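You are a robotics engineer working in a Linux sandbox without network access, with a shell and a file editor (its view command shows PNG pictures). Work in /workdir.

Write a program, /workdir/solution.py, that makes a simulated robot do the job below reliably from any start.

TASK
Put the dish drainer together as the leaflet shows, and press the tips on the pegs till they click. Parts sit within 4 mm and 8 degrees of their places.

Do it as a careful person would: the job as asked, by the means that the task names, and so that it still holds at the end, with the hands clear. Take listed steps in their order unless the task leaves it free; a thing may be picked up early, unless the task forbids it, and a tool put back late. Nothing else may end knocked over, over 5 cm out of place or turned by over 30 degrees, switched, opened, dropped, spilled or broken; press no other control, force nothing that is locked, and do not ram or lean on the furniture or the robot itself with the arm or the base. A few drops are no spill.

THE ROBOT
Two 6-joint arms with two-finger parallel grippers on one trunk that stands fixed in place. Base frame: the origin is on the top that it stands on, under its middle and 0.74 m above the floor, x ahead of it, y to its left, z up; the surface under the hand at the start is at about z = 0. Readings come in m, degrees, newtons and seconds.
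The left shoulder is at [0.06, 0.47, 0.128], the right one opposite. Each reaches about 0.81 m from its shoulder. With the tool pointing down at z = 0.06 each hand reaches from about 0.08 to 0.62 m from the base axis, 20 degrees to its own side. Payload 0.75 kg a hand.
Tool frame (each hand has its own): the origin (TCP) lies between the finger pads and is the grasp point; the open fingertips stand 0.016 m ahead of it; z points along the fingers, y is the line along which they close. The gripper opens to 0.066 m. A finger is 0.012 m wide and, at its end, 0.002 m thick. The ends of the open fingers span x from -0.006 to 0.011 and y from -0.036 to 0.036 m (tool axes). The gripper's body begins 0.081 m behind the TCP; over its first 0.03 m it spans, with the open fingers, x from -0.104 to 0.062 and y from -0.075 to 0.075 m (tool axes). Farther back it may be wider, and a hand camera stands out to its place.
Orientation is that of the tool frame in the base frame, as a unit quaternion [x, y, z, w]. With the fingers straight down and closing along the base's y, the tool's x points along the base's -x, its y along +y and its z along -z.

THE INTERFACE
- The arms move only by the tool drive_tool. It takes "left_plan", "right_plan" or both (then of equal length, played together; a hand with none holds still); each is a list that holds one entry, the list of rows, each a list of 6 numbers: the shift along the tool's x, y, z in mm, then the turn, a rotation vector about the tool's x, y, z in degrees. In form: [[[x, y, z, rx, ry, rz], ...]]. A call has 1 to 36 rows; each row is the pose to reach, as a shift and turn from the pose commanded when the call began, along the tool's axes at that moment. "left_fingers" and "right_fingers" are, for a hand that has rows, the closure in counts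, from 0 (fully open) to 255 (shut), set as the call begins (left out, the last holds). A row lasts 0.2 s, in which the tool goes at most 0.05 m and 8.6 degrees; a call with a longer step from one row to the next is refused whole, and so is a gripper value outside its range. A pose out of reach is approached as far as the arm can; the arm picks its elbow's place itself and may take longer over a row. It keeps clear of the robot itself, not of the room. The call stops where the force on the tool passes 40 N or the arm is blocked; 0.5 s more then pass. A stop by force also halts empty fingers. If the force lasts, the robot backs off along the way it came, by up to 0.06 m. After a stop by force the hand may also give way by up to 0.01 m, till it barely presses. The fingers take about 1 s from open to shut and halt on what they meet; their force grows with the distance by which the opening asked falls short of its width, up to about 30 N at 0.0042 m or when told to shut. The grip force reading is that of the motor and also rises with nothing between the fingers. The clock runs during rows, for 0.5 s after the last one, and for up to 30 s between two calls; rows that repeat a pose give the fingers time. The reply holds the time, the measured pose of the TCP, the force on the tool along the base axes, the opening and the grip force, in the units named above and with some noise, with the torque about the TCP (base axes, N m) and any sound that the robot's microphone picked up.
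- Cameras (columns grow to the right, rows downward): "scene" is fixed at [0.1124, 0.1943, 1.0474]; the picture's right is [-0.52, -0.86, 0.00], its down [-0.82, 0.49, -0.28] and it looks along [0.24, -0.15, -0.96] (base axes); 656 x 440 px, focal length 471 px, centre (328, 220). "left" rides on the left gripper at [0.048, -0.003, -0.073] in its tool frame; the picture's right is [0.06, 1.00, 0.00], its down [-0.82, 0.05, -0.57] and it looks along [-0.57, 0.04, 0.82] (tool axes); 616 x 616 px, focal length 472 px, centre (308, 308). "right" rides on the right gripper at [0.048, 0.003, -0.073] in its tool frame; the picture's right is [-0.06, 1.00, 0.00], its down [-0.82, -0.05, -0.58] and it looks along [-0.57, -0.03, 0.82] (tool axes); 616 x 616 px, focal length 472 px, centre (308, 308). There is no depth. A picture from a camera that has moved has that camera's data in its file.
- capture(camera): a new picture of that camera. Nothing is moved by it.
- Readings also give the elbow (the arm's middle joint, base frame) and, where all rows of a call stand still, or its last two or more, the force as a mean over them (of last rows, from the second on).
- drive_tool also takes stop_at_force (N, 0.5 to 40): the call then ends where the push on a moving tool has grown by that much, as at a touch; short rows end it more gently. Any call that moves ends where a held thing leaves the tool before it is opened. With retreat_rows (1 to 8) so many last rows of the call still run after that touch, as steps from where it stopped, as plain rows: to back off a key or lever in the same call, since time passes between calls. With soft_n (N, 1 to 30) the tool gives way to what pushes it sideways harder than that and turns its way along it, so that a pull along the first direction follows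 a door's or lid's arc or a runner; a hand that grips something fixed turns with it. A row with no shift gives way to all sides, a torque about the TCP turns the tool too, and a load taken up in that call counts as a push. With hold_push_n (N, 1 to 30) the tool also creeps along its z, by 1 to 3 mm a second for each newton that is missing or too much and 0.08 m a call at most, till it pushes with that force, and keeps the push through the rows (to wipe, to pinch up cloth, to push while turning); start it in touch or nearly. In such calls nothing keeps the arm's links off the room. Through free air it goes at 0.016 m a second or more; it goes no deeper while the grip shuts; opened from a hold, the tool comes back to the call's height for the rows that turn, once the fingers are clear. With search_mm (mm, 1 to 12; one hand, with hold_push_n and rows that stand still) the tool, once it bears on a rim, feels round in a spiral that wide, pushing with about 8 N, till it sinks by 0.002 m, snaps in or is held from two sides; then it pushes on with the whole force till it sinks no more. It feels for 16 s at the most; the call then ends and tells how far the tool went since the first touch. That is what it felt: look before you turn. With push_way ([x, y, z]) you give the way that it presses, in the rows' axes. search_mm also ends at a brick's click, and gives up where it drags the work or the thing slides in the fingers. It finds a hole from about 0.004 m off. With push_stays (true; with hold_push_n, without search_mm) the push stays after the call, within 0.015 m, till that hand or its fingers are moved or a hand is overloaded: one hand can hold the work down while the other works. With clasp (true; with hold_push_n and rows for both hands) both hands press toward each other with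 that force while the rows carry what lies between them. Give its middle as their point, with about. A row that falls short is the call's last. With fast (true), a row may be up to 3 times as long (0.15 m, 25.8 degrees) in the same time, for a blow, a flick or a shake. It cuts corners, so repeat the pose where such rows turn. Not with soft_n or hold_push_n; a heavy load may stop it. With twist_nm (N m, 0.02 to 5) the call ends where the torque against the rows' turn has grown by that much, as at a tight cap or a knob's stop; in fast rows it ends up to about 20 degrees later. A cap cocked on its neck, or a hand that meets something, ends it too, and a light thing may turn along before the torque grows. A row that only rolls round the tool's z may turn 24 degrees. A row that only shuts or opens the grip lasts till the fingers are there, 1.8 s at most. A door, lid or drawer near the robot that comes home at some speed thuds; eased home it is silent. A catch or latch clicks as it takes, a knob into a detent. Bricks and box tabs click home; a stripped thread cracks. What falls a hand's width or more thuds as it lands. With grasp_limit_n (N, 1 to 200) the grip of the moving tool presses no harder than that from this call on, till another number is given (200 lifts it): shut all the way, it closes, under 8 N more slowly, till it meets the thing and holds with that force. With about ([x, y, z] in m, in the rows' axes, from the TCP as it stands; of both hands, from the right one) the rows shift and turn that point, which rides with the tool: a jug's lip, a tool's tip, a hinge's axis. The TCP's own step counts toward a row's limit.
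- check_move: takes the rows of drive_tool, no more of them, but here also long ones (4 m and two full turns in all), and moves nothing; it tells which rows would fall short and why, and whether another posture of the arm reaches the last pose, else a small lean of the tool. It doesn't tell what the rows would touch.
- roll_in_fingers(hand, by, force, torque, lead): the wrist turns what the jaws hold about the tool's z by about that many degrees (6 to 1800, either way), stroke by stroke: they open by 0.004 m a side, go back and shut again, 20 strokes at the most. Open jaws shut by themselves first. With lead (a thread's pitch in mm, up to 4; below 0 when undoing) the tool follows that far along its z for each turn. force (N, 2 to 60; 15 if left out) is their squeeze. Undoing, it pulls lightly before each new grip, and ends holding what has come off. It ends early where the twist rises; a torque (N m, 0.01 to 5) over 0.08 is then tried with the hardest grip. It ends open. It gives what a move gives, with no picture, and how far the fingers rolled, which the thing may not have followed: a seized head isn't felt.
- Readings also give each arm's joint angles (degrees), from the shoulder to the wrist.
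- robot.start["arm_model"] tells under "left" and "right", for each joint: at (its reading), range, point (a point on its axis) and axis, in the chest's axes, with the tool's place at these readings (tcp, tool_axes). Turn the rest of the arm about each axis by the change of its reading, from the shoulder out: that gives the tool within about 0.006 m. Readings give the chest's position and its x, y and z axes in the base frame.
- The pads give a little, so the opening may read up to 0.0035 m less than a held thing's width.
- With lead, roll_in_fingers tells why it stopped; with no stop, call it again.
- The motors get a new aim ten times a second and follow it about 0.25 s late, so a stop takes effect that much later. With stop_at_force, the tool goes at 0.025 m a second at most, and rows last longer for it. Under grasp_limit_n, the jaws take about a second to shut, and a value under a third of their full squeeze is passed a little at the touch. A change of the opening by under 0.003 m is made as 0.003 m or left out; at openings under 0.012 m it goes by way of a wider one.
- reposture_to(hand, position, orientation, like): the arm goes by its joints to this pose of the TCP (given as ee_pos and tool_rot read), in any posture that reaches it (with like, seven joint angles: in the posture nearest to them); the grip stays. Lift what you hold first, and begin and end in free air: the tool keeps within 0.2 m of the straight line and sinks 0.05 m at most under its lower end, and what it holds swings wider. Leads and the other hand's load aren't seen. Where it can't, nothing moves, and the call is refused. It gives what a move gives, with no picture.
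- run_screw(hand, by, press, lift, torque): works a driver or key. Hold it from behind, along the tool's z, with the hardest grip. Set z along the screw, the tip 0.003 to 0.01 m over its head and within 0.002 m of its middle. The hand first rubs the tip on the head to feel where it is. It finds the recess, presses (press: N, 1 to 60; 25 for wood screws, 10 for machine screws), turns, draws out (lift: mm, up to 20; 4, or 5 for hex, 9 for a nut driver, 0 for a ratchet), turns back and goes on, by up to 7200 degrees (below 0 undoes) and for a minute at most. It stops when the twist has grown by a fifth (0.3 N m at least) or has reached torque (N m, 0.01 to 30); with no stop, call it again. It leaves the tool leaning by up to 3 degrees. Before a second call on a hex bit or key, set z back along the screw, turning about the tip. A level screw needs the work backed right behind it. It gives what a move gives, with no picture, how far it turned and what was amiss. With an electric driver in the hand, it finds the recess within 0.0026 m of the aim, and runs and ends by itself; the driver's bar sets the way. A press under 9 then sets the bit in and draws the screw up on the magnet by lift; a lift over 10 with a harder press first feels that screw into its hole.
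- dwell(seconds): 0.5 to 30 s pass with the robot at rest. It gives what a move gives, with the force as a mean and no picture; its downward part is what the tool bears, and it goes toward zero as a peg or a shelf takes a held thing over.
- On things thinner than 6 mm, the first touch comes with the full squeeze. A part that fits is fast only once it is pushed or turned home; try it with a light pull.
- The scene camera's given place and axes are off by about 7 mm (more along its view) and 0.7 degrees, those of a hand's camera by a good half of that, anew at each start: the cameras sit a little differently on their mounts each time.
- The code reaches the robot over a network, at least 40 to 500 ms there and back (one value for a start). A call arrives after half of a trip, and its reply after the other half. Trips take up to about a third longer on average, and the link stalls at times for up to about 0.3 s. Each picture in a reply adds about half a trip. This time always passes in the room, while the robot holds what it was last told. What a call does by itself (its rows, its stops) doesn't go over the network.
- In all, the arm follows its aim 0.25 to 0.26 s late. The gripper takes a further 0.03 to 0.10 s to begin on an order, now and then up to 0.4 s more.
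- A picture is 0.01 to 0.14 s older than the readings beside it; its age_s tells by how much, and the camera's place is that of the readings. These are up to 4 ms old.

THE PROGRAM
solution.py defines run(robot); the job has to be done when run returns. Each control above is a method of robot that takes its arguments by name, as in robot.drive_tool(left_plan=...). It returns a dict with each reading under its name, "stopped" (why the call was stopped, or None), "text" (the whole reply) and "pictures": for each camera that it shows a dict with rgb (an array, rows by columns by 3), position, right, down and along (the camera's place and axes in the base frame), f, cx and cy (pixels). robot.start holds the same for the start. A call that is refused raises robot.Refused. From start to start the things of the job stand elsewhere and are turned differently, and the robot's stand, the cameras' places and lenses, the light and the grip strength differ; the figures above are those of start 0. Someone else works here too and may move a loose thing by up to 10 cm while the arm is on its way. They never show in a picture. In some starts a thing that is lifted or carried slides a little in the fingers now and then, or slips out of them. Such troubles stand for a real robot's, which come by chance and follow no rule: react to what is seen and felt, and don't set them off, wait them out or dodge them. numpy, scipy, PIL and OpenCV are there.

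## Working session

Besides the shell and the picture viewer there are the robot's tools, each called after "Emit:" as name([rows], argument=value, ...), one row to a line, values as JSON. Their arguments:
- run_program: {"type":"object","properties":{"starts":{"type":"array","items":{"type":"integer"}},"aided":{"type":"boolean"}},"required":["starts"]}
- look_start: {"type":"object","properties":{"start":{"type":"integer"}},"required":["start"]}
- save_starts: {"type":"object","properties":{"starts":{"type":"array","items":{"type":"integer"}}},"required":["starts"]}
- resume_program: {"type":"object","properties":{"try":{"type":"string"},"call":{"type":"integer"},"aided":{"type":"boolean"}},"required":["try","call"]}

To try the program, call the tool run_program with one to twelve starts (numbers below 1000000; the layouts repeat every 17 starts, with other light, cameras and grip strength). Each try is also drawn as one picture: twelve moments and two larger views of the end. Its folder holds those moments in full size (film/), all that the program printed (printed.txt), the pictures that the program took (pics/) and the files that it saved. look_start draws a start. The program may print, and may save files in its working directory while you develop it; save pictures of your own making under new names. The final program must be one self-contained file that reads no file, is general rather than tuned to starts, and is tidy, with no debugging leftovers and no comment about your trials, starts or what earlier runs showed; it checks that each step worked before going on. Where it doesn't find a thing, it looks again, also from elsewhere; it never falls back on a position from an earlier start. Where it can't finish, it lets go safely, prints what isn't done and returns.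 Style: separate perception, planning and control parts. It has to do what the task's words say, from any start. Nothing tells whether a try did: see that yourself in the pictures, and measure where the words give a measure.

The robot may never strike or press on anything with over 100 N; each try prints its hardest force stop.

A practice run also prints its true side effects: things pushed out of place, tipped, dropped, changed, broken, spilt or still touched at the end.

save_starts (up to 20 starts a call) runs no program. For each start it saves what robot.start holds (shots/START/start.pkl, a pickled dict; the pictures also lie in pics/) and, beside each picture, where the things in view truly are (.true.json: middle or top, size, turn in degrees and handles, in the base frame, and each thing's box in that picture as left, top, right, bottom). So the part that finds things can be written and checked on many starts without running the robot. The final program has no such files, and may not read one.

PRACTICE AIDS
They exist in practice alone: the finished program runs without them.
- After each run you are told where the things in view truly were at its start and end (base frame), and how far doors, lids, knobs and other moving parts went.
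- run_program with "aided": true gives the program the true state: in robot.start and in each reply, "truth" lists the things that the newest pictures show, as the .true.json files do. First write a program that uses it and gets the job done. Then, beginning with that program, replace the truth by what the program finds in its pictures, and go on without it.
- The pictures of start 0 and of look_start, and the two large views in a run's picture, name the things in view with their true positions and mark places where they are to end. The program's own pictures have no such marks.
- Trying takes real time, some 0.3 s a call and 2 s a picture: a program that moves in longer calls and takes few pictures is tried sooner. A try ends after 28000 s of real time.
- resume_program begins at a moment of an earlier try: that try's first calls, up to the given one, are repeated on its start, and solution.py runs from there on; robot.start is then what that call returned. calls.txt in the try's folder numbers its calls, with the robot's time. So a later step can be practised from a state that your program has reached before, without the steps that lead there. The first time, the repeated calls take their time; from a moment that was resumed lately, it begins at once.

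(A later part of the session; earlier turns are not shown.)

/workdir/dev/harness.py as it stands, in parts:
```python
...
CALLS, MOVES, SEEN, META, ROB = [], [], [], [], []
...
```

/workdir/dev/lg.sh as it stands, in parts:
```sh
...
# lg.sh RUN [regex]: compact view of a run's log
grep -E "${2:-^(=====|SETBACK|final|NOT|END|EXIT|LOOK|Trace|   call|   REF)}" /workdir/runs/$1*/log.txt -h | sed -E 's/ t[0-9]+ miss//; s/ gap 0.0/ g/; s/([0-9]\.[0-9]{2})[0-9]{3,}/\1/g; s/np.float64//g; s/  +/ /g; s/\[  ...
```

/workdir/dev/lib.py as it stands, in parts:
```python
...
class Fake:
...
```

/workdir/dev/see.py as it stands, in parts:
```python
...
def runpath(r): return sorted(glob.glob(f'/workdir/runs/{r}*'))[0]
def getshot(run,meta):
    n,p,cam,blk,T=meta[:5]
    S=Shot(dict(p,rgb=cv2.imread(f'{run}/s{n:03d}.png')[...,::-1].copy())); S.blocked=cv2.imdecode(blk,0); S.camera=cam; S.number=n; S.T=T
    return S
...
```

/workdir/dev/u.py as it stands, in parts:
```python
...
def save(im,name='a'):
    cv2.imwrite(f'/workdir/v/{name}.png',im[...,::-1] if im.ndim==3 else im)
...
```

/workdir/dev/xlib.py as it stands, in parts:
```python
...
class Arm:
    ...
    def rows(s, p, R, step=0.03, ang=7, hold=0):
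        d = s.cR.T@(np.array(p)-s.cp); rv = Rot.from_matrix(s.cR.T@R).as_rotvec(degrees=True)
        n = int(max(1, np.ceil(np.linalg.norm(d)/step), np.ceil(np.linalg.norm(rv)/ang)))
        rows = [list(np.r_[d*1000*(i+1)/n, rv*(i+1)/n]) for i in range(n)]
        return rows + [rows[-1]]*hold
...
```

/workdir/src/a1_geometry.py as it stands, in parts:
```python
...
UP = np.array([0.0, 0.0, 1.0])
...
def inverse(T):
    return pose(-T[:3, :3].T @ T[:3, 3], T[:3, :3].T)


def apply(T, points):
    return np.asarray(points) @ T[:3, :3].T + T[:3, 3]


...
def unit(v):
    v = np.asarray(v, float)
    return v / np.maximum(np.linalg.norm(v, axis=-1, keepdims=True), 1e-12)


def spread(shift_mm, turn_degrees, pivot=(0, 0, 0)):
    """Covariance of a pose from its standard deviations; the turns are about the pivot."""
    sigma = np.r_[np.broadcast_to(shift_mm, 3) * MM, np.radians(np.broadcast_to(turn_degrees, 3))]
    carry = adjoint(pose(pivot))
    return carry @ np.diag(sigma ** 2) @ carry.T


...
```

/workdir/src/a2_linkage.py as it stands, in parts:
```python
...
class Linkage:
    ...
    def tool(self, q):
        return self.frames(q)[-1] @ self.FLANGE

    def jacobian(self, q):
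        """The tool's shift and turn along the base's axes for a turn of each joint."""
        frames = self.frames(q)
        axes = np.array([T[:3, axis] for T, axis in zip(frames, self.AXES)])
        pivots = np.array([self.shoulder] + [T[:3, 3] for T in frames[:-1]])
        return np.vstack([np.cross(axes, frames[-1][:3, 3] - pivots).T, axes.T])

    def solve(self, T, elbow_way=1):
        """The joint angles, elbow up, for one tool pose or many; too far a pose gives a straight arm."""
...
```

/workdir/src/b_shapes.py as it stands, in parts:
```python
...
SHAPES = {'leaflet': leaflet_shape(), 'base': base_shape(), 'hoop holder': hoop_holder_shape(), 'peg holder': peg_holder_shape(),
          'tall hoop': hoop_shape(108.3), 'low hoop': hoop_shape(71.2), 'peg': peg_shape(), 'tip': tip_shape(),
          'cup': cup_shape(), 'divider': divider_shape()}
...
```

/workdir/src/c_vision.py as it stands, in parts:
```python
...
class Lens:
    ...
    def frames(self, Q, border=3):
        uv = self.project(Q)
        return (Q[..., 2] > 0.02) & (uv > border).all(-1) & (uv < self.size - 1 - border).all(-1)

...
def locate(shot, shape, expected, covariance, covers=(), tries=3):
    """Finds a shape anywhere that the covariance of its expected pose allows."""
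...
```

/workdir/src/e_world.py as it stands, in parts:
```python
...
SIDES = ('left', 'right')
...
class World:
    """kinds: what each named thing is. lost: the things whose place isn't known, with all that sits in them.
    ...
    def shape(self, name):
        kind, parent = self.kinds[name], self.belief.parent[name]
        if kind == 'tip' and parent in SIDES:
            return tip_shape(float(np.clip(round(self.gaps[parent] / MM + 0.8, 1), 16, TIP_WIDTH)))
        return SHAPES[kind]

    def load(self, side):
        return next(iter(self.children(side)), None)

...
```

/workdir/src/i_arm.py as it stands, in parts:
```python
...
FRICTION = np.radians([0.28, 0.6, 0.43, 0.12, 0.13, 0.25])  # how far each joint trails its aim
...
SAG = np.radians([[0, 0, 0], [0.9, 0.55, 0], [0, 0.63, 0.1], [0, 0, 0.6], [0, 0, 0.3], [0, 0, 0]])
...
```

```bash
cd /workdir; f(){ sed -E 's/ t[0-9]+ miss//; s/ gap 0.0/ g/; s/([0-9]\.[0-9]{2})[0-9]{3,}/\1/g; s/np.float64//g; s/  +/ /g; s/\[ /[/g; s/ \]/]/g' | cut -c1-170; }; sed -n 380,417p runs/019_start3/log.txt | f; echo; echo ==== 12;  awk '/===== hoop 1 left/{c++} c>=1' runs/019_start12/log.txt | grep -v "pic.*\(base\|holder\)" | f | head -62
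```

```text
 tap c349 [-0.37 0.13 -0.63] [0. 0.1 -0.1] F [7.7, 11.8, 3.8] g187
 press 4 c350 [-0.34 -1.09 8.01] [-0.3 0.1 -0.1] F [0.1, -1.1, 1.1] g187
 press 8 c351 [-0.68 -1.84 2.4] [-0.7 0.4 -0.1] F [-4.0, -6.3, 3.3] g187
 press 12 c352 [0.35 -0.25 -0.14] [-0.5 0.4 -0.1] F [0.9, 2.0, 14.1] g187
 press 16 c353 [0.68 0.5 -1.27] [-0.4 0.3 -0.1] F [5.0, 6.0, 19.7] g187
 press 20 c354 [0.77 0.03 -1.49] [-0.3 0.1 -0.1] F [0.1, 0.7, 20.9] g187
 call 355 drive_tool None ['heard: snap']
 press 24 c355 [0.38 -0.52 -5.81] [-0.7 0.3 -0.] F [2.8, 3.9, 24.3] g187
 eased c356 [0.18 -0.72 -5.41] [-0.7 0.3 -0.] F [-2.4, -4.1, -0.8] g187
 open c357 [0.71 -0.37 -6.14] [-0.6 0.2 -0.] F [3.0, 4.1, 2.0] g286
 pic 111 left base score 0.49 seen 1867 share 0.24 strain 0.4 [-0.08 0.1 -0.22] [0.03 0.02 -0.02]
 pic 111 left peg score 0.51 seen 309 share 0.59 strain 1.7 [0.08 -0.07 -0.3] [0.05 0.01 -0.]
 pic 111 left tip score 0.24 seen 194 share 1.00 strain 0.3 [0.24 -0.01 -0.07] [-0.39 -0.53 0.01]
 pic 111 left tip score 0.73 seen 192 share 1.00 strain 6.0 [1.11 0.59 -3.41] [-1.52 -2.16 0.]
 pic 112 right base score 0.54 seen 1985 share 0.19 strain 0.6 [-0.3 -0.18 -0.05] [-0. 0.03 0.02]
 pic 112 right peg score 0.64 seen 147 share 0.29 strain 1.7 [0.2 0. 0.09] [-0.03 -0.05 -0.]
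 pic 112 right tip score 0.54 seen 406 share 1.00 strain 4.6 [0.28 -0.38 -0.02] [0.89 -0.89 0.01]
final tip 2 [0.72, 0.53] 3.5 mm 3.1 deg [1.13 -0.76 -3.42]
 pic 113 right base score 0.56 seen 3593 share 0.43 strain 3.2 [0.61 -0.04 0.33] [-0.01 -0.04 0.06]
 pic 113 right peg score 0.71 seen 122 share 0.34 strain 0.9 [0.11 0.01 0.09] [-0.03 -0.02 0.]
 pic 113 right tip score 0.68 seen 227 share 1.00 strain 0.2 [0.32 0.13 -0.29] [0.32 -0.88 -0.]
 check tip 2 [0.67]
final tip 2 [1.0] 3.9 mm 3.9 deg [1.44 -0.91 -3.75]
 pic 114 right base score 0.52 seen 5342 share 0.62 strain 1.7 [0.27 0.41 -0.13] [0.02 0.01 0.08]
 pic 114 right peg score 0.70 seen 80 share 0.24 strain 0.4 [0.08 -0.01 0.01] [0. -0.01 0.]
 pic 114 right tip score 0.73 seen 253 share 1.00 strain 0.2 [-0.52 0.13 -0.35] [0.17 0.67 -0.]
 check tip 2 [0.72]
final tip 2 [1.0] 4.2 mm 3.2 deg [1.15 -0.45 -4.14]
 pic 115 right base score 0.61 seen 4084 share 0.49 strain 0.9 [0.37 0.08 0.19] [0.02 -0.05 -0.01]
 pic 115 right peg score 0.79 seen 100 share 0.29 strain 0.2 [0.06 -0. 0.04] [0. -0.02 0.]
 pic 115 right tip score 0.55 seen 248 share 1.00 strain 0.1 [0.31 0.02 0.23] [-0.05 -0.56 0.]
 check tip 2 [0.54]
 pic 116 scene base score 0.51 seen 1120 share 0.62 strain 0.1 [-0.13 0.02 -1.11] [-0.02 -0.01 0.22]
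 pic 116 scene leaflet score 0.45 seen 1051 share 0.46 strain 1.1 [-0.48 0.26 3.96] [0.09 0.05 0.07]
 pic 116 scene hoop holder score 0.57 seen 532 share 1.00 strain 0.7 [1.54 2.62 0.51] [0.03 -0.02 0.13]
 pic 116 scene peg holder score 0.54 seen 448 share 0.86 strain 0.5 [-0.59 1.44 -0.35] [0.03 -0.02 0.62]
 pic 116 scene tip score 0.47 seen 38 share 1.00 strain 0.1 [0.58 -0.72 0.46] [-0.02 -0.02 0.]
 pic 116 scene tip score 0.46 seen 38 share 1.00 strain 0.0 [0.55 -0.12 0.26] [-0.01 -0.02 0.01]

==== 12
===== hoop 1 left lean 18 cost 0.5
 pic 37 left tall hoop score 0.58 seen 778 share 0.85 strain 0.1 [-0.09 -0. 0.02] [-0.02 -0.08 0.07]
 at c96 [-0.01 0.57 -0.47] [-0.1 -0. 0.2] F [1.1, -0.3, 3.3] g247
 closed c97 [-0.21 0.47 -0.98] [-0. 0.1 0.] F [-0.3, 0.6, 4.6] g027
 pic 38 left tall hoop score 0.49 seen 488 share 0.52 strain 0.6 [1.57 1.02 0.48] [0.55 -0.42 -0.07]
 pic 39 left tall hoop score 0.59 seen 485 share 0.52 strain 0.3 [-1.14 -0.78 0.35] [-0.49 0.72 0.02]
 pic 40 right tall hoop score 0.43 seen 942 share 0.79 strain 6.9 [0.05 0.22 -0.42] [-0.19 -0.03 0.02]
 pic 40 right tall hoop score 0.57 seen 874 share 0.69 strain 0.8 [-7.52 -0.02 0.01] [-0.82 3.45 0.88]
 rel sd [0.7 0.22 0.13] {'base': [0.59, 0.52], 'hoop 1': [0.58, 0.56]}
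 over c113 [0.69 0.05 0.99] [0.1 -0.1 -0.1] F [-2.9, 6.1, -5.0] g027
 tap c114 [0.58 -2.61 -0.68] [-0.6 -0.4 -0.3] F [8.4, -14.9, 5.8] g026
 wiggle c115 [-0.05 -2.81 19.2] [-0.7 -0.2 -0.2] F [9.4, -15.9, 5.7] g026
 wiggle c116 [2.25 -3.24 19.14] [-0.7 -0.5 -0.1] F [10.3, -16.5, 3.9] g026
 over c122 [-2.16 1.38 -0.95] [0.4 0.4 -0.] F [-8.2, 14.1, -3.9] g026
 tap c123 [0.54 -2.09 -1.7] [-0.4 -0.2 -0.1] F [6.9, -14.1, 5.0] g026
 wiggle c124 [-0.38 0.15 17.57] [-0.2 0. -0.1] F [-0.7, 1.3, -2.6] g026
 wiggle c125 [0.69 -0.42 11.65] [0.1 0.3 0.] F [10.2, -15.6, 1.7] g026
 down c126 [0.62 -1.28 -2.22] [-0. -0.1 -0.1] F [10.6, -16.2, 3.4] g026
 open c127 [0.31 -1.58 -3.02] [-0.2 -0.1 -0.1] F [8.9, -15.5, 2.1] g145
 pic 41 left tall hoop score 0.07 seen 704 share 0.73 strain 2.6 [0.15 -0.25 0.] [-2.28 -1.09 1.28]
 pic 41 left tall hoop score 0.06 seen 689 share 0.71 strain 0.8 [-0.79 0.63 0.21] [0.3 -0.42 1.69]
 pic 42 right tall hoop score 0.22 seen 756 share 0.66 strain 6.0 [0.55 -0.16 -0.22] [-1.55 -3.64 -1.6]
 pic 42 right tall hoop score 0.24 seen 719 share 0.62 strain 4.1 [-1.66 0.08 0.75] [1.1 -3.73 2.67]
final hoop 1 [0.0, 0.0] 0.0 mm 0.0 deg [0. 0. 0.]
 pic 43 right tall hoop score 0.12 seen 644 share 0.79 strain 1.8 [-0.51 -0.28 1.1] [0.85 2.66 1.87]
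 pic 43 right tall hoop score 0.12 seen 636 share 0.78 strain 1.1 [-0.5 -0.22 1.2] [0.89 2.63 1.96]
 pic 44 left tall hoop score 0.38 seen 710 share 0.90 strain 15.5 [0.61 -5.13 0.31] [-4.07 -5.19 3.23]
 pic 44 left tall hoop score 0.48 seen 701 share 0.84 strain 36.0 [-2.48 -7.02 -7.58] [-3.91 -14.24 2.22]
 check hoop 1 [0.0, 0.38]
final hoop 1 [1.0] 4.6 mm 7.4 deg [0.62 -5.13 0.3]
 pic 45 right tall hoop score 0.14 seen 619 share 0.73 strain 8.8 [0.45 -1.09 1.32] [3.29 3.28 -5.35]
 pic 45 right tall hoop score 0.35 seen 444 share 0.65 strain 13.1 [-3.18 -1.2 1.02] [4.11 -9.84 -4.29]
 pic 46 left tall hoop score 0.41 seen 613 share 0.72 strain 12.0 [-0.27 1.08 -0.58] [1.79 -8.17 2.79]
 pic 46 left tall hoop score 0.44 seen 618 share 0.72 strain 19.8 [-1.28 -4.83 -4.67] [-4.28 -11.12 3.31]
 check hoop 1 [0.0, 0.41]
final hoop 1 [1.0] 12.6 mm 15.0 deg [0.4 -4.1 -0.4]
 pic 47 right tall hoop score 0.34 seen 547 share 0.67 strain 18.4 [-0.59 1.53 0.41] [-3.12 -4.99 -8.85]
 pic 47 right tall hoop score 0.37 seen 665 share 0.90 strain 15.0 [-1.83 1.32 3.83] [1.34 -9.62 -6.31]
 check hoop 1 [0.33]
 pic 48 scene leaflet score 0.52 seen 3146 share 0.94 strain 1.7 [2.73 1.75 -0.97] [0.08 -0.02 -0.08]
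 pic 48 scene cup score 0.46 seen 132 share 0.19 strain 0.2 [0.65 -0.93 -0.66] [-0.04 -0.02 0.01]
 pic 48 scene tip score 0.67 seen 48 share 1.00 strain 0.0 [0.16 -0.58 0.15] [-0.01 -0.01 -0.01]
 pic 48 scene tip score 0.65 seen 60 share 1.00 strain 0.4 [1.52 -1.18 0.44] [-0.03 -0.02 0.02]
===== hoop 1 right lean 28 cost 3.2
 pic 49 right tall hoop score 0.18 seen 459 share 0.38 strain 2.5 [0.79 0.89 0.09] [0.47 -0.62 0.43]
 pic 49 right tall hoop score 0.39 seen 696 share 0.50 strain 13.4 [-0.19 -2.27 4.37] [-3.1 -3.13 5.06]
 at c153 [-0. -0.47 0.27] [-0. -0.2 0.2] F [-0.4, 0.6, 2.8] g238
 closed c154 [-0.2 -0.46 -0.54] [-0.1 -0.1 0.1] F [-1.5, -1.3, 2.7] g043
 pic 50 right tall hoop score 0.24 seen 528 share 0.37 strain 8.9 [-9.56 4. 1.24] [2.35 5.2 0.43]
 pic 50 right tall hoop score 0.27 seen 596 share 0.39 strain 6.3 [24.48 -8.78 1.39] [-2.64 -10.9 3.04]
 pic 51 right tall hoop score 0.26 seen 519 share 0.36 strain 3.9 [-2.74 4.72 1.12] [1.95 1.11 -0.15]
 pic 51 right tall hoop score 0.31 seen 625 share 0.41 strain 7.1 [-10.11 2.36 -5.16] [1.53 7.74 -5.81]
 pic 52 left tall hoop score 0.16 seen 897 share 0.93 strain 0.3 [-0.06 -0.23 0.11] [0.01 -0. -0.05]
 pic 52 left tall hoop score 0.49 seen 858 share 0.89 strain 9.6 [-5.01 -8.76 0.41] [-8.27 3.97 7.98]
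 pic 53 right tall hoop score 0.13 seen 693 share 0.44 strain 8.2 [0.75 0.21 -0.44] [0.14 1.35 -3.42]
 pic 53 right tall hoop score 0.29 seen 653 share 0.39 strain 8.5 [-2.22 3.64 -1.57] [2.82 4.85 -13.44]
 pic 54 left tall hoop score 0.30 seen 982 share 0.89 strain 11.6 [0.22 -0.25 -0.15] [-0.96 -0.07 0.37]
 pic 54 left tall hoop score 0.59 seen 970 share 0.87 strain 2.8 [-2.17 -2.52 0.66] [-3.43 2.29 2.14]
 rel sd [1.61 0.27 0.21] {'base': [0.51, 0.63, 0.46, 0.55], 'hoop 1': [0.26, 0.49, 0.29, 0.59]}
SETBACK 164 the hoop 1 can't be seated as it lies in the fingers
SETBACK 166 the hoop 1 can't be seated as it lies in the fingers
SETBACK 167 the hoop 1 can't be seated as it lies in the fingers
```

```bash
cd /workdir/dev; python see.py 019_start12 40 42 44 -c "tall hoop" -w 420 -n; cp ../v/a.png ../v/b.png;  python see.py 019_start3 111 112 113 -c tip -w 420; python -c "
from u import *
save(np.vstack([cv2.imread('/workdir/v/b.png'),cv2.imread('/workdir/v/a.png')])[...,::-1])"; cd ..;  f(){ sed -E 's/ t[0-9]+ miss//; s/ gap 0.0/ g/; s/([0-9]\.[0-9]{2})[0-9]{3,}/\1/g; s/np.float64//g; s/  +/ /g; s/\[ /[/g; s/ \]/]/g' | cut -c1-170; }; awk '/===== divider/{c++} c>=1' runs/019_start11/log.txt | grep -v "pic.*\(base\)" | f | head -42
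```

```text
===== divider right lean 50 cost 9.2
 pic 66 right peg holder score 0.35 seen 1344 share 0.39 strain 1.0 [-1.28 0.83 -0.47] [-0.07 -0.02 -0.21]
 pic 66 right peg holder score 0.36 seen 1352 share 0.39 strain 1.7 [-1.22 0.77 -0.9] [-0.08 -0.03 -0.22]
 pic 66 right divider score 0.10 seen 612 share 0.80 strain 6.9 [-3.02 -0.07 0.35] [1.61 -0.65 -0.07]
 pic 66 right divider score 0.11 seen 612 share 0.80 strain 2.1 [-2.55 -0.74 0.19] [1.34 -1.05 -0.21]
SETBACK 207 the divider isn't where it was
CHECKPOINT 208 real 339 sim 396
 pic 67 right peg holder score 0.30 seen 2146 share 0.73 strain 5.8 [0.16 -1.1 -1.61] [-0.12 0.1 0.1]
 pic 67 right peg holder score 0.30 seen 2152 share 0.74 strain 6.2 [0.11 -1.19 -1.76] [-0.19 0.15 0.08]
 pic 68 left peg holder score 0.30 seen 1867 share 0.67 strain 8.0 [-2.07 -2.26 -1.26] [-0.19 0.32 0.25]
 pic 68 left peg holder score 0.30 seen 1873 share 0.67 strain 8.8 [-2.19 -2.35 -1.4] [-0.26 0.4 0.21]
 check peg holder [0.0, 0.29]
 pic 69 right peg holder score 0.31 seen 1330 share 0.52 strain 9.4 [2.46 1.64 -0.41] [0.02 -0.23 -0.03]
 pic 69 right peg holder score 0.31 seen 1325 share 0.52 strain 0.5 [2.48 1.7 -0.14] [-0.08 -0.01 -0.14]
 pic 69 right divider score 0.20 seen 340 share 0.77 strain 0.6 [-0.49 0.22 0.03] [-1.29 -1.35 0.41]
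 pic 69 right divider score 0.20 seen 340 share 0.77 strain 0.3 [-0.45 0.16 0.12] [-1.34 -1.38 0.49]
 pic 70 left peg holder score 0.43 seen 1221 share 0.57 strain 4.2 [-0.74 1.74 0.61] [0.12 0.03 -0.01]
 pic 70 left peg holder score 0.43 seen 1221 share 0.57 strain 0.3 [-0.89 1.74 0.47] [0.02 0.04 0.06]
 pic 70 left divider score 0.22 seen 476 share 0.85 strain 3.5 [1.35 1.72 -0.09] [0.75 0.7 3.42]
 pic 70 left divider score 0.21 seen 500 share 0.90 strain 9.4 [2.85 3.32 -0.38] [1.31 2.65 8.06]
 check divider [0.0, 0.0]
LOOKING for ['divider'] [array([0.46, -0.19, 0.02])]
LOOKING for ['divider'] [array([0.46, -0.19, 0.02])]
LOOKING for ['divider'] [array([0.46, -0.19, 0.02])]
LOOKING for ['divider'] [array([0.46, -0.19, 0.02])]
LOOKING for ['divider'] [array([0.46, -0.19, 0.02])]
LOOKING for ['divider'] [array([0.46, -0.19, 0.02])]
EXIT
END real 383 sim 463 calls 236 pics 76
```

View /workdir/v/a.png

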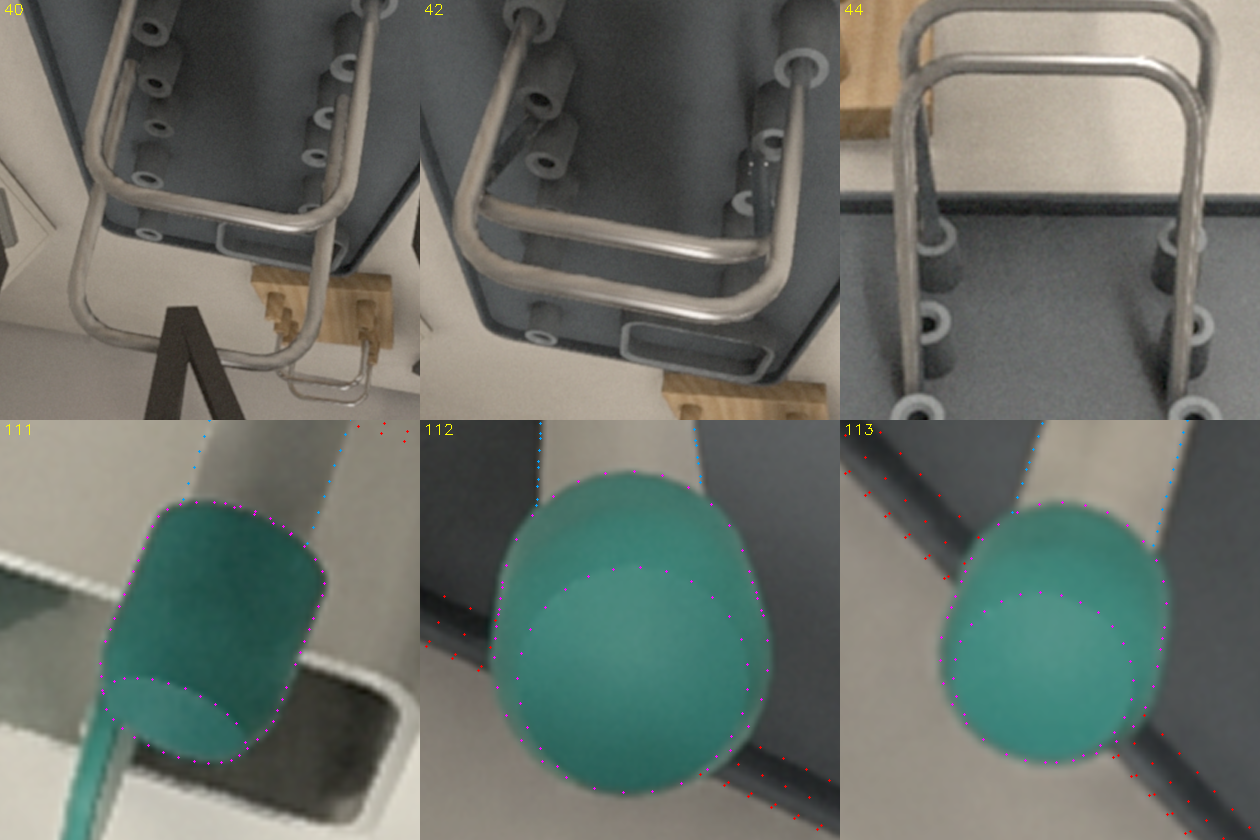

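```bash
cd /workdir; grep -n "peg holder" runs/019_start11/log.txt | head -12 | cut -c1-150; cat > solution.py <<'E'
def run(robot):
    robot.capture(camera='scene')
    robot.dwell(seconds=20)
E
```

```text
22:     search 13 scene peg holder 0.40/1.00(478,-244,-99) 0.40/1.00(467,-244,-82) 0.23/0.65(498,276,176) 0.19/0.85(540,16,-94)
35:     pic 18 right peg holder score 0.07 seen 2078 share 0.72 strain 0.3 [ 1.19 -0.64 -0.35] [-0.04 -0.01 -1.38]
36:     pic 18 right peg holder score 0.27 seen 2447 share 0.89 strain 20.8 [-12.75  14.35  -1.88] [-0.13  0.13 16.76]
37:     pic 18 right peg holder score 0.27 seen 2447 share 0.89 strain 20.8 [-12.75  14.35  -1.88] [-0.13  0.13 16.76]
38:     pic 18 right peg holder score 0.27 seen 2445 share 0.89 strain 17.3 [-12.72  14.31  -1.98] [-0.22  0.12 16.77]
39:     pic 19 left peg holder score 0.32 seen 1225 share 0.69 strain 15.8 [-16.07  13.28  -1.9 ] [ 0.09 -0.17 16.79]
40:     pic 19 left peg holder score 0.36 seen 1377 share 0.75 strain 16.4 [ 15.85 -13.38  -2.02] [-0.15  0.03 16.81]
41:     pic 19 left peg holder score 0.36 seen 1377 share 0.75 strain 16.4 [ 15.85 -13.38  -2.02] [-0.15  0.03 16.81]
42:     pic 19 left peg holder score 0.36 seen 1387 share 0.76 strain 13.2 [ 15.93 -13.35  -2.13] [-0.14 -0.   16.82]
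43:  check peg holder [0.0, 0.35905701027767223]
44:     pic 20 right peg holder score 0.53 seen 1517 share 0.59 strain 21.8 [-4.68  0.17 -2.7 ] [-0.16  0.16  0.1 ]
45:     pic 20 right peg holder score 0.53 seen 1247 share 0.44 strain 21.6 [ 4.66 -0.2  -2.69] [ 0.27 -0.16  0.11]
```

Emit:
resume_program(try="019_start3", call=360)

```text
start 3: the program ran to its end; ended at 662 s after 2 calls; force stops 0; side effects: none; picture: runs/020_start3/film.png
truly, at the start (base frame, m): drainer base middle [0.302, -0.012, 0.017], turned -90.0 degrees; tall plate hoop middle [0.342, 0.349, 0.072], turned -109.0 degrees; tall plate hoop middle [0.316, 0.274, 0.072], turned -109.0 degrees; low plate hoop middle [0.355, 0.387, 0.054], turned -109.0 degrees; low plate hoop middle [0.329, 0.312, 0.054], turned -109.0 degrees; glass peg middle [0.504, -0.176, 0.077], turned -88.0 degrees; glass peg middle [0.506, -0.221, 0.077], turned -88.0 degrees; glass peg middle [0.508, -0.266, 0.077], turned -88.0 degrees; cutlery cup middle [0.214, -0.391, 0.045], turned 32.0 degrees; cup divider middle [0.51, -0.315, 0.074], turned -88.0 degrees; peg tip middle [0.417, -0.386, 0.011], turned 167.0 degrees; peg tip middle [0.379, -0.5, 0.011], turned -91.0 degrees; peg tip middle [0.37, -0.232, 0.011], turned -178.0 degrees; peg holder middle [0.507, -0.251, 0.021], turned -88.0 degrees; drainer leaflet middle [0.597, 0.099, 0.133], turned -99.0 degrees; hoop holder middle [0.335, 0.331, 0.021], turned -109.0 degrees
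truly, at the end (base frame, m): drainer base middle [0.302, -0.012, 0.017], turned -90.0 degrees; tall plate hoop middle [0.302, 0.112, 0.068], turned -90.0 degrees; tall plate hoop middle [0.301, 0.079, 0.068], turned -90.0 degrees; low plate hoop middle [0.301, 0.046, 0.05], turned -89.0 degrees; low plate hoop middle [0.302, 0.014, 0.05], turned -90.0 degrees; glass peg middle [0.246, -0.123, 0.073], turned -30.0 degrees; glass peg middle [0.352, -0.042, 0.073], turned -75.0 degrees; glass peg middle [0.252, -0.042, 0.073], turned -60.0 degrees; cutlery cup middle [0.341, -0.117, 0.059], turned 91.0 degrees; cup divider middle [0.341, -0.117, 0.074], turned -89.0 degrees; peg tip middle [0.417, -0.386, 0.011], turned 167.0 degrees; peg tip middle [0.379, -0.5, 0.011], turned -91.0 degrees; peg tip middle [0.351, -0.042, 0.134], turned 176.0 degrees; drainer leaflet middle [0.597, 0.099, 0.133], turned -99.0 degrees; hoop holder middle [0.332, 0.332, 0.021], turned -109.0 degrees; peg holder middle [0.506, -0.252, 0.021], turned -88.0 degrees
```

```bash
cd /workdir; grep -h "^final tip" runs/019_start{4,5,7}/log.txt runs/017_start{6,8,9}/log.txt | sed -E 's/([0-9]\.[0-9]{2})[0-9]{3,}/\1/g'; cd dev; cat > p6.py <<'E'
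from see import *
run=runpath('019_start3'); META,SEEN=pickle.load(open(run+'/seen.pkl','rb')); M={m[0]:m for m in META}
A=np.zeros((3,3)); b=np.zeros(3); rays=[]
for n in (111,112,113,114,115,117):
    base=[s for s in SEEN if s[0]==n and s[1]=='base'][-1]; tip=[s for s in SEEN if s[0]==n and s[1]=='tip'][-1]
    S=getshot(run,M[n])
    m=locate(S,SHAPES['tip'],tip[4],spread(3,(3,3,.01)),())
    C=inverse(base[4]); c=apply(C@m.M,[0,0,.011]); d=unit(c-C[:3,3]); P=np.eye(3)-np.outer(d,d); A+=P; b+=P@c; rays.append((n,c,P,d))
x=np.linalg.solve(A,b); print(x*1000)
for n,c,P,d in rays: print(n,c*1000,P@(c-x)*1000,d)
E
python p6.py
```

```text
final tip 1 [0.75, 0.77] 0.9 mm 0.9 deg [-0.27 -0.1  -0.84]
final tip 3 [0.46, 0.62] 1.6 mm 0.8 deg [ 0.13  0.09 -1.55]
final tip 2 [0.42, 0.59] 0.6 mm 0.8 deg [-0.21 -0.35 -0.29]
final tip 1 [0.56, 0.45] 0.8 mm 0.8 deg [-0.12  0.45 -0.77]
final tip 2 [0.56, 0.49] 1.1 mm 0.6 deg [-0.06 -0.11 -1.07]
final tip 3 [0.76, 0.74] 1.5 mm 0.9 deg [-0.24 -0.78 -1.37]
final tip 3 [0.68, 0.63] 1.5 mm 0.5 deg [-0.31  0.06 -1.5 ]
final tip 1 [0.62, 0.55] 1.1 mm 0.5 deg [ 0.24  0.36 -0.97]
final tip 2 [0.48, 0.55] 0.7 mm 0.6 deg [-0.45  0.   -0.65]
final tip 3 [0.66, 0.52] 1.8 mm 2.2 deg [ 0.12  0.19 -1.77]
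final tip 1 [0.76, 0.78] 1.1 mm 1.2 deg [ 0.15 -0.13 -1.04]
final tip 2 [0.60, 0.50] 1.3 mm 1.8 deg [ 0.14 -0.02 -1.19]
final tip 1 [0.64, 0.56] 1.3 mm 1.4 deg [ 0.11 -0.1  -1.23]
final tip 2 [0.47, 0.50] 1.0 mm 1.2 deg [-0.37  0.06 -1.04]
final tip 3 [0.58, 0.45] 0.6 mm 2.2 deg [-0.29  0.33 -0.49]
final tip 2 [0.47, 0.57] 2.0 mm 0.8 deg [-0.63  0.03 -1.98]
final tip 1 [0.63, 0.55] 1.2 mm 0.6 deg [-0.21 -0.19 -1.18]
final tip 3 [0.50, 0.53] 0.9 mm 1.0 deg [-0.27 -0.21 -0.92]
[ 30.0255  49.4667 131.6828]
111 [ 30.7822  49.3399 131.1423] [-0.0603 -0.1013 -0.1079] [ 0.8834 -0.0275 -0.4679]
112 [ 30.2826  49.3179 132.9255] [0.0343 0.2374 0.0718] [-0.1778  0.3082 -0.9346]
113 [ 29.7762  49.7765 131.0573] [-0.079   0.0433  0.0377] [-0.2319  0.3627 -0.9026]
114 [ 29.9373  49.0932 130.7093] [ 0.0396 -0.1293  0.0265] [-0.1232 -0.2354 -0.9641]
115 [ 29.9645  49.349  131.5517] [-0.0226 -0.1368 -0.0149] [-0.3106  0.1538 -0.938 ]
117 [ 30.432   49.3265 132.3013] [ 0.088   0.0868 -0.0131] [-0.4288  0.3057 -0.8501]
```

```bash
cd /workdir; f(){ sed -E 's/ t[0-9]+ miss//; s/ gap 0.0/ g/; s/([0-9]\.[0-9]{2})[0-9]{3,}/\1/g; s/np.float64//g; s/  +/ /g; s/\[ /[/g; s/ \]/]/g' | cut -c1-150; }; grep -h "^final peg" runs/019_start3/log.txt | f; sed -n 351,380p runs/019_start3/log.txt | grep -v "pic.*base" | f; grep -E "press" runs/019_start4/log.txt | awk '{printf "%s:%s ", $2, $0~/\]/?gensub(/.*miss \[ *[-0-9.]+ +[-0-9.]+ +([-0-9.]+) *\].*/,"\\1",1):""}'
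```

```text
final peg 2 [0.49, 0.58] 0.4 mm 0.3 deg [-0.24 -0.24 0.13]
final peg 3 [0.54, 0.56] 0.5 mm 0.3 deg [-0.67 0.06 -0.04]
final peg 1 [0.58, 0.63] 0.5 mm 0.5 deg [-0.46 -0.4 0.07]
===== tip 2 right lean 0 cost 2.7
 pic 103 right tip score 0.67 seen 414 share 1.00 strain 0.0 [-0.35 -0.05 -0.04] [0.01 -0.01 -0.]
 at c327 [-0.75 0.42 -0.4] [0. -0.1 0.1] F [0.6, 2.1, 3.5] g38
 closed c328 [-1.05 0.03 -0.8] [0. -0.1 0.1] F [-0.6, 0.8, 4.8] g168
 pic 104 right tip score 0.65 seen 216 share 0.49 strain 1.0 [-0.18 0.96 -0.72] [-0.26 0.47 0.]
 pic 105 right peg score 0.49 seen 463 share 0.78 strain 2.0 [-0.17 -0.47 0.28] [-0.16 0.03 -0.]
 pic 105 right tip score 0.57 seen 220 share 0.49 strain 0.2 [-0.24 -0.01 -0.43] [0.02 -0.02 -0.]
 pic 106 left peg score 0.44 seen 441 share 0.87 strain 4.2 [-0.07 0.32 -0.2] [0.01 0.05 0.03]
 pic 106 left peg score 0.49 seen 436 share 0.87 strain 0.9 [-0.86 0.61 -1.06] [0.27 -0.08 -0.]
 pic 106 left tip score 0.33 seen 115 share 0.58 strain 0.6 [0.01 -0.04 0.26] [0.05 -0.23 0.01]
 pic 106 left tip score 0.45 seen 113 share 0.56 strain 0.1 [-0.21 -0.55 0.46] [-0.43 1.43 -0.01]
 pic 107 right peg score 0.53 seen 426 share 0.69 strain 1.1 [0.01 -0.12 0.15] [-0.03 0. 0.]
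 pic 107 right tip score 0.56 seen 220 share 0.49 strain 2.9 [0.11 0.54 -0.26] [0.5 -1.8 0.01]
 rel sd [0.2 0.19 0.33] {'base': [0.50, 0.50, 0.50], 'peg 2': [0.48, 0.43, 0.53], 'tip 2': [0.57, 0.44, 0.56]}
 pic 108 right peg score 0.67 seen 338 share 0.52 strain 1.1 [0.11 -0.28 0.15] [-0.34 -0.27 -0.]
 pic 108 right tip score 0.52 seen 232 share 0.51 strain 0.1 [-0. -0.08 0.15] [-0.42 0.29 0.]
 pic 109 left peg score 0.42 seen 442 share 0.87 strain 3.4 [-0.12 0.23 -0.53] [0.14 0.12 0.02]
 pic 109 left peg score 0.52 seen 425 share 0.83 strain 2.4 [-0.67 0.81 -0.13] [1.4 -3.14 0.01]
 pic 109 left tip score 0.55 seen 113 share 0.56 strain 0.5 [0. 0.05 -0.27] [0.01 0.34 -0.01]
 pic 110 right peg score 0.61 seen 370 share 0.57 strain 12.7 [0.57 -0.33 2.11] [-1.18 3.2 -0.]
 pic 110 right tip score 0.47 seen 236 share 0.52 strain 0.9 [0.03 -0.14 0.09] [-0.13 0.05 0.]
 rel sd [0.24 0.18 0.36] {'base': [0.51, 0.49, 0.48], 'peg 2': [0.66, 0.52, 0.61], 'tip 2': [0.51, 0.54, 0.46]}
 over c348 [-0.37 0.33 0.47] [0. 0.1 -0.1] F [1.7, 2.4, 0.3] g187
 tap c349 [-0.37 0.13 -0.63] [0. 0.1 -0.1] F [7.7, 11.8, 3.8] g187
4:5.72 8:3.6 12:2.55 16:-2.12 4:5.93 8:4.13 12:2.95 16:2.33 20:-2.42 4:6.89 8:6.3 12:4.1 16:3.28 20:-0.81 
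```

```bash
cd /workdir/dev; cat > p7.py <<'E'
from lib import *
w=World(Fake(0)); rows=[]
runs=sorted(glob.glob('/workdir/runs/01[79]_*/moves.pkl'))
for ri,f in enumerate(runs):
    M,C=pickle.load(open(f,'rb'))
    for side,touch,n,start,goal,got,way,extra,load in M:
        if touch: continue
        L=w.linkages[side]; fr=L.frames(goal); lev=np.cross(UP,[fr[k][:3,0] for k in (1,2,5)]); G=(lev@L.jacobian(goal)[3:]).T
        # aim - reading
        d=extra+FRICTION*way+goal-got
        rows.append((ri*2+SIDES.index(side),n,np.degrees(goal-start),way,np.degrees(d),G,load is not None, np.degrees(goal-got)))
print(len(rows))
for j in range(6):
    R=[r for r in rows if abs(r[3][j])==1 and abs(r[2][j])>0.8]
    y=np.array([r[4][j] for r in R]); wy=np.array([r[3][j] for r in R]); G=np.array([r[5][j] for r in R]); ids=np.array([r[0] for r in R])
    tq=np.abs(G@np.degrees(SAG[j]))
    def fit(A):
        k=np.ones(len(y),bool)
        for _ in range(4):
            c=np.linalg.lstsq(A[k],y[k],rcond=None)[0]; e=y-A@c; k=np.abs(e)<3*e[k].std()
        return c,e[k].std(),e
    c0,s0,_=fit(np.c_[G,np.ones(len(y)),wy]); c1,s1,e1=fit(np.c_[G,np.ones(len(y)),wy,wy*tq])
    U=(ids[:,None]==np.unique(ids)).astype(float)
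    c2,s2,e2=fit(np.c_[G,wy*tq,U,U*wy[:,None]]); nu=U.shape[1]
    print('J%d n=%d'%(j+1,len(y)),'now %.2f'%np.std([r[7][j] for r in R]),'const',c0.round(2),'%.3f'%s0,'| load',c1.round(2),'%.3f'%s1,'| per arm %.3f'%s2,'bias sd %.2f'%c2[4:4+nu].std(),'fric',np.percentile(c2[4+nu:],[0,25,50,75,100]).round(2))
    mv=np.abs([r[2][j] for r in R])
    print('     resid*way by move size',[(lo,round(float(np.mean((e2*wy)[(mv>lo)&(mv<hi)])),2),round(float(np.std((e2*wy)[(mv>lo)&(mv<hi)])),2)) for lo,hi in ((.8,1.5),(1.5,3),(3,8),(8,20),(20,400))])
E
python p7.py
```

```text
1575
J1 n=889 now 0.48 const [ 0.    0.    0.   -0.    0.27] 0.131 | load [ 0.    0.    0.   -0.    0.27  0.  ] 0.131 | per arm 0.116 bias sd 0.03 fric [0.18 0.22 0.28 0.32 0.39]
     resid*way by move size [(0.8, 0.02, 0.1), (1.5, 0.03, 0.11), (3, 0.05, 0.4), (8, 0.02, 0.15), (20, -0.08, 0.59)]
J2 n=1161 now 0.27 const [-0.95 -0.3  -0.04 -0.25  0.55] 0.210 | load [-0.91 -0.67 -0.11  0.06  0.13  0.56] 0.148 | per arm 0.144 bias sd 0.04 fric [0.02 0.11 0.13 0.15 0.18]
     resid*way by move size [(0.8, 0.01, 0.15), (1.5, -0.01, 0.14), (3, -0.01, 0.16), (8, 0.0, 0.16), (20, -0.04, 0.23)]
J3 n=1264 now 0.25 const [-0.03 -0.4  -0.09 -0.18  0.44] 0.215 | load [-0.03 -0.38 -0.09 -0.2   0.48 -0.07] 0.215 | per arm 0.200 bias sd 0.05 fric [0.44 0.49 0.53 0.57 0.65]
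     resid*way by move size [(0.8, 0.0, 0.23), (1.5, -0.03, 0.2), (3, 0.02, 0.22), (8, 0.03, 0.22), (20, -0.04, 0.28)]
J4 n=812 now 0.35 const [-0.   -0.   -0.56 -0.01  0.1 ] 0.164 | load [-0.    0.   -0.51 -0.    0.08  0.18] 0.162 | per arm 0.156 bias sd 0.04 fric [0.   0.05 0.07 0.11 0.16]
     resid*way by move size [(0.8, -0.01, 0.19), (1.5, -0.03, 0.23), (3, -0.01, 0.14), (8, 0.01, 0.21), (20, 0.0, 0.44)]
J5 n=1291 now 0.23 const [ 0.02  0.02 -0.36 -0.01  0.09] 0.212 | load [ 0.03  0.01 -0.36 -0.    0.08  0.09] 0.212 | per arm 0.205 bias sd 0.04 fric [0.03 0.06 0.08 0.09 0.12]
     resid*way by move size [(0.8, 0.05, 0.2), (1.5, -0.04, 0.25), (3, -0.0, 0.22), (8, 0.0, 0.2), (20, 0.01, 0.21)]
J6 n=899 now 0.52 const [-0.06  0.03  0.   -0.    0.29] 0.224 | load [-0.06  0.03  0.   -0.    0.29  0.  ] 0.224 | per arm 0.215 bias sd 0.04 fric [0.19 0.26 0.3  0.33 0.42]
     resid*way by move size [(0.8, 0.01, 0.27), (1.5, 0.02, 0.24), (3, -0.06, 0.2), (8, -0.02, 0.22), (20, -0.02, 0.57)]
```

```bash
cd /workdir/dev; cat > p8.py <<'E'
from lib import *
w=World(Fake(0)); rows=[]
runs=sorted(glob.glob('/workdir/runs/01[79]_*/moves.pkl'))
for ri,f in enumerate(runs):
    M,C=pickle.load(open(f,'rb'))
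    for side,touch,n,start,goal,got,way,extra,load in M:
        if touch or not (np.abs(way[[1,2,4]])==1).all() or np.degrees(np.abs(goal-start)).max()>25: continue
        L=w.linkages[side]; fr=L.frames(goal); lev=np.cross(UP,[fr[k][:3,0] for k in (1,2,5)]); J=L.jacobian(goal); G=(lev@J[3:]).T
        d=extra+FRICTION*way+goal-got
        rad=np.array([np.cos(goal[0]),np.sin(goal[0]),0]); B=np.array([rad,np.cross(UP,rad),UP])
        mv=B@(L.tool(goal)[:3,3]-L.tool(start)[:3,3])
        rows.append(dict(id=ri*2+SIDES.index(side),n=n,way=way,d=np.degrees(d),G=G,J=B@J[:3],now=B@J[:3]@(got-goal),bend=np.degrees(goal[2]),mv=mv,dq=np.degrees(goal-start),load=load))
print(len(rows))
A=lambda k:np.array([r[k] for r in rows])
way,d,G,J,now,bend,mv,dq=map(A,('way','d','G','J','now','bend','mv','dq'))
def feats(j):
    tq=np.abs(G[:,1]@[.91,.67,.11])
    f=[G[:,j],np.ones(len(d)),way[:,j]]
    if j==1: f.append(way[:,j]*tq)
    if j==2: f.append(way[:,j]*np.abs(G[:,2]@[0,.63,.1]))
    return np.column_stack(f)
# fit jointly on radial and vertical TCP error
js=(1,2,4); F=[feats(j) for j in js]
X=np.vstack([np.hstack([J[:,a,j,None]*f for j,f in zip(js,F)]) for a in (0,2)]+[np.hstack([(0.15 if j==k else 0)*f for j,f in zip(js,F)]) for k in js])*np.radians(1)*1000
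y=np.r_[tuple([(J[:,a][:,js]*d[:,js]).sum(1) for a in (0,2)]+[0.15*d[:,k] for k in js])]*np.radians(1)*1000
k=np.ones(len(y),bool)
for _ in range(4):
    c=np.linalg.lstsq(X[k],y[k],rcond=None)[0]; e=y-X@c; k=np.abs(e)<3*e[k].std()
i=0
for j,f in zip(js,F): print('J',j+1,c[i:i+f.shape[1]].round(2)); i+=f.shape[1]
n=len(d); er,ez=-e[:n],-e[n:2*n]
for lo,hi in ((15,35),(35,50),(50,70),(70,100),(100,170)):
    for nm,m2 in (('down',mv[:,2]<-.004),('up',mv[:,2]>.004),('flat',np.abs(mv[:,2])<.004)):
        m=(bend>lo)&(bend<hi)&m2
        if m.sum()>3: print(lo,hi,nm,m.sum(),'now',(now[m].mean(0)*1000).round(1),(now[m].std(0)*1000).round(1),'new rad %.1f+-%.1f z %.1f+-%.1f'%(er[m].mean(),er[m].std(),ez[m].mean(),ez[m].std()))
E
python p8.py
```

```text
668
J 2 [-0.92 -0.69 -0.2   0.08  0.21  0.39]
J 3 [-0.06 -0.55 -0.02 -0.06  0.51 -0.11]
J 5 [ 0.07 -0.07 -0.41  0.05  0.09]
15 35 down 5 now [-0.3 -0.1 -0.2] [0.5 0.6 1.8] new rad -0.0+-0.4 z -0.0+-1.2
15 35 up 9 now [-0.2 -0.1 -1.6] [0.5 0.4 1.9] new rad -0.2+-0.5 z -0.9+-2.1
15 35 flat 13 now [ 0.1 -0.2 -0.8] [0.5 0.3 2.3] new rad -0.1+-0.4 z 0.6+-2.2
35 50 down 48 now [-0.1 -0.3 -0.6] [0.6 0.7 1.9] new rad -0.1+-0.6 z -0.2+-1.2
35 50 up 43 now [-0.2  0.  -1.7] [0.7 0.8 1.5] new rad 0.0+-0.6 z -0.2+-0.9
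35 50 flat 75 now [-0.1  0.  -0.3] [0.7 0.5 1.3] new rad -0.0+-0.7 z 0.5+-1.8
50 70 down 60 now [ 0.1 -0.1 -0.2] [0.6 0.8 1.5] new rad -0.0+-0.5 z 0.2+-0.9
50 70 up 51 now [-0.3 -0.  -1.2] [0.6 0.5 1.1] new rad -0.0+-0.6 z -0.1+-0.8
50 70 flat 44 now [-0.   0.1 -0.6] [0.7 0.5 1. ] new rad 0.1+-0.6 z -0.1+-1.2
70 100 down 102 now [ 0.1 -0.  -0. ] [0.5 0.7 0.8] new rad 0.1+-0.6 z 0.1+-0.7
70 100 up 64 now [-0.4 -0.   0. ] [0.7 0.5 1. ] new rad -0.0+-0.6 z 0.1+-0.7
70 100 flat 11 now [-0.   0.  -0.3] [0.6 0.7 1.1] new rad -0.0+-0.7 z -0.1+-0.7
100 170 down 94 now [ 0.   0.1 -0.7] [0.6 0.6 0.8] new rad -0.0+-0.6 z -0.0+-0.6
100 170 up 45 now [-0.5 -0.1  0.5] [0.7 0.5 0.7] new rad -0.1+-0.5 z -0.2+-0.6
100 170 flat 4 now [ 0.6 -0.3 -0.6] [0.4 0.5 1.2] new rad 0.8+-0.6 z -0.5+-0.9
```

```bash
cd /workdir && ls && ls src dev && wc -l src/*.py && cat build.sh
```

```text
__pycache__
build.sh
dev
old
pics
runs
shots
solution.py
src
start0
v
dev:
a1.py
a2.py
a3.py
a4.py
b0.pkl
b1.pkl
b2.pkl
b3.pkl
b4.pkl
cal.pkl
cal2.pkl
e1.py
e2.py
e3.py
e4.py
e5.py
e6.py
ed.py
f1.py
g1.py
g2.py
g3.py
g4.py
g5.py
harness.py
k1.py
k2.py
k3.py
kin.py
lg.sh
lib.py
m1.py
m10.py
m11.py
m12.py
m13.py
m14.py
m2.py
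m3.py
m4.py
m5.py
m6.py
m7.py
m8.py
m9.py
meas.py
mont.py
n1.py
n2.py
n3.py
p1.py
p2.py
p3.py
p4.py
p5.py
p6.py
p7.py
p8.py
resume.txt
s1.py
see.py
shapes0.py
t1.py
t10.py
t11.py
t2.py
t3.py
t4.py
t5.py
t6.py
t7.py
t8.py
t9.py
u.py
xlib.py

src:
a1_geometry.py
a2_linkage.py
b_shapes.py
c_vision.py
d_belief.py
e_world.py
f_search.py
g_planner.py
h_grasps.py
i_arm.py
j_scout.py
k_handle.py
l_job.py
   103 src/a1_geometry.py
    69 src/a2_linkage.py
   342 src/b_shapes.py
   230 src/c_vision.py
   100 src/d_belief.py
   229 src/e_world.py
   113 src/f_search.py
   177 src/g_planner.py
   117 src/h_grasps.py
   152 src/i_arm.py
   229 src/j_scout.py
   285 src/k_handle.py
    93 src/l_job.py
  2239 total
#!/bin/bash
# build.sh [extra dev files]: concatenates src into solution.py
cd /workdir; cat src/*.py "$@" > solution.py; python -m py_compile solution.py && wc -l solution.py
```

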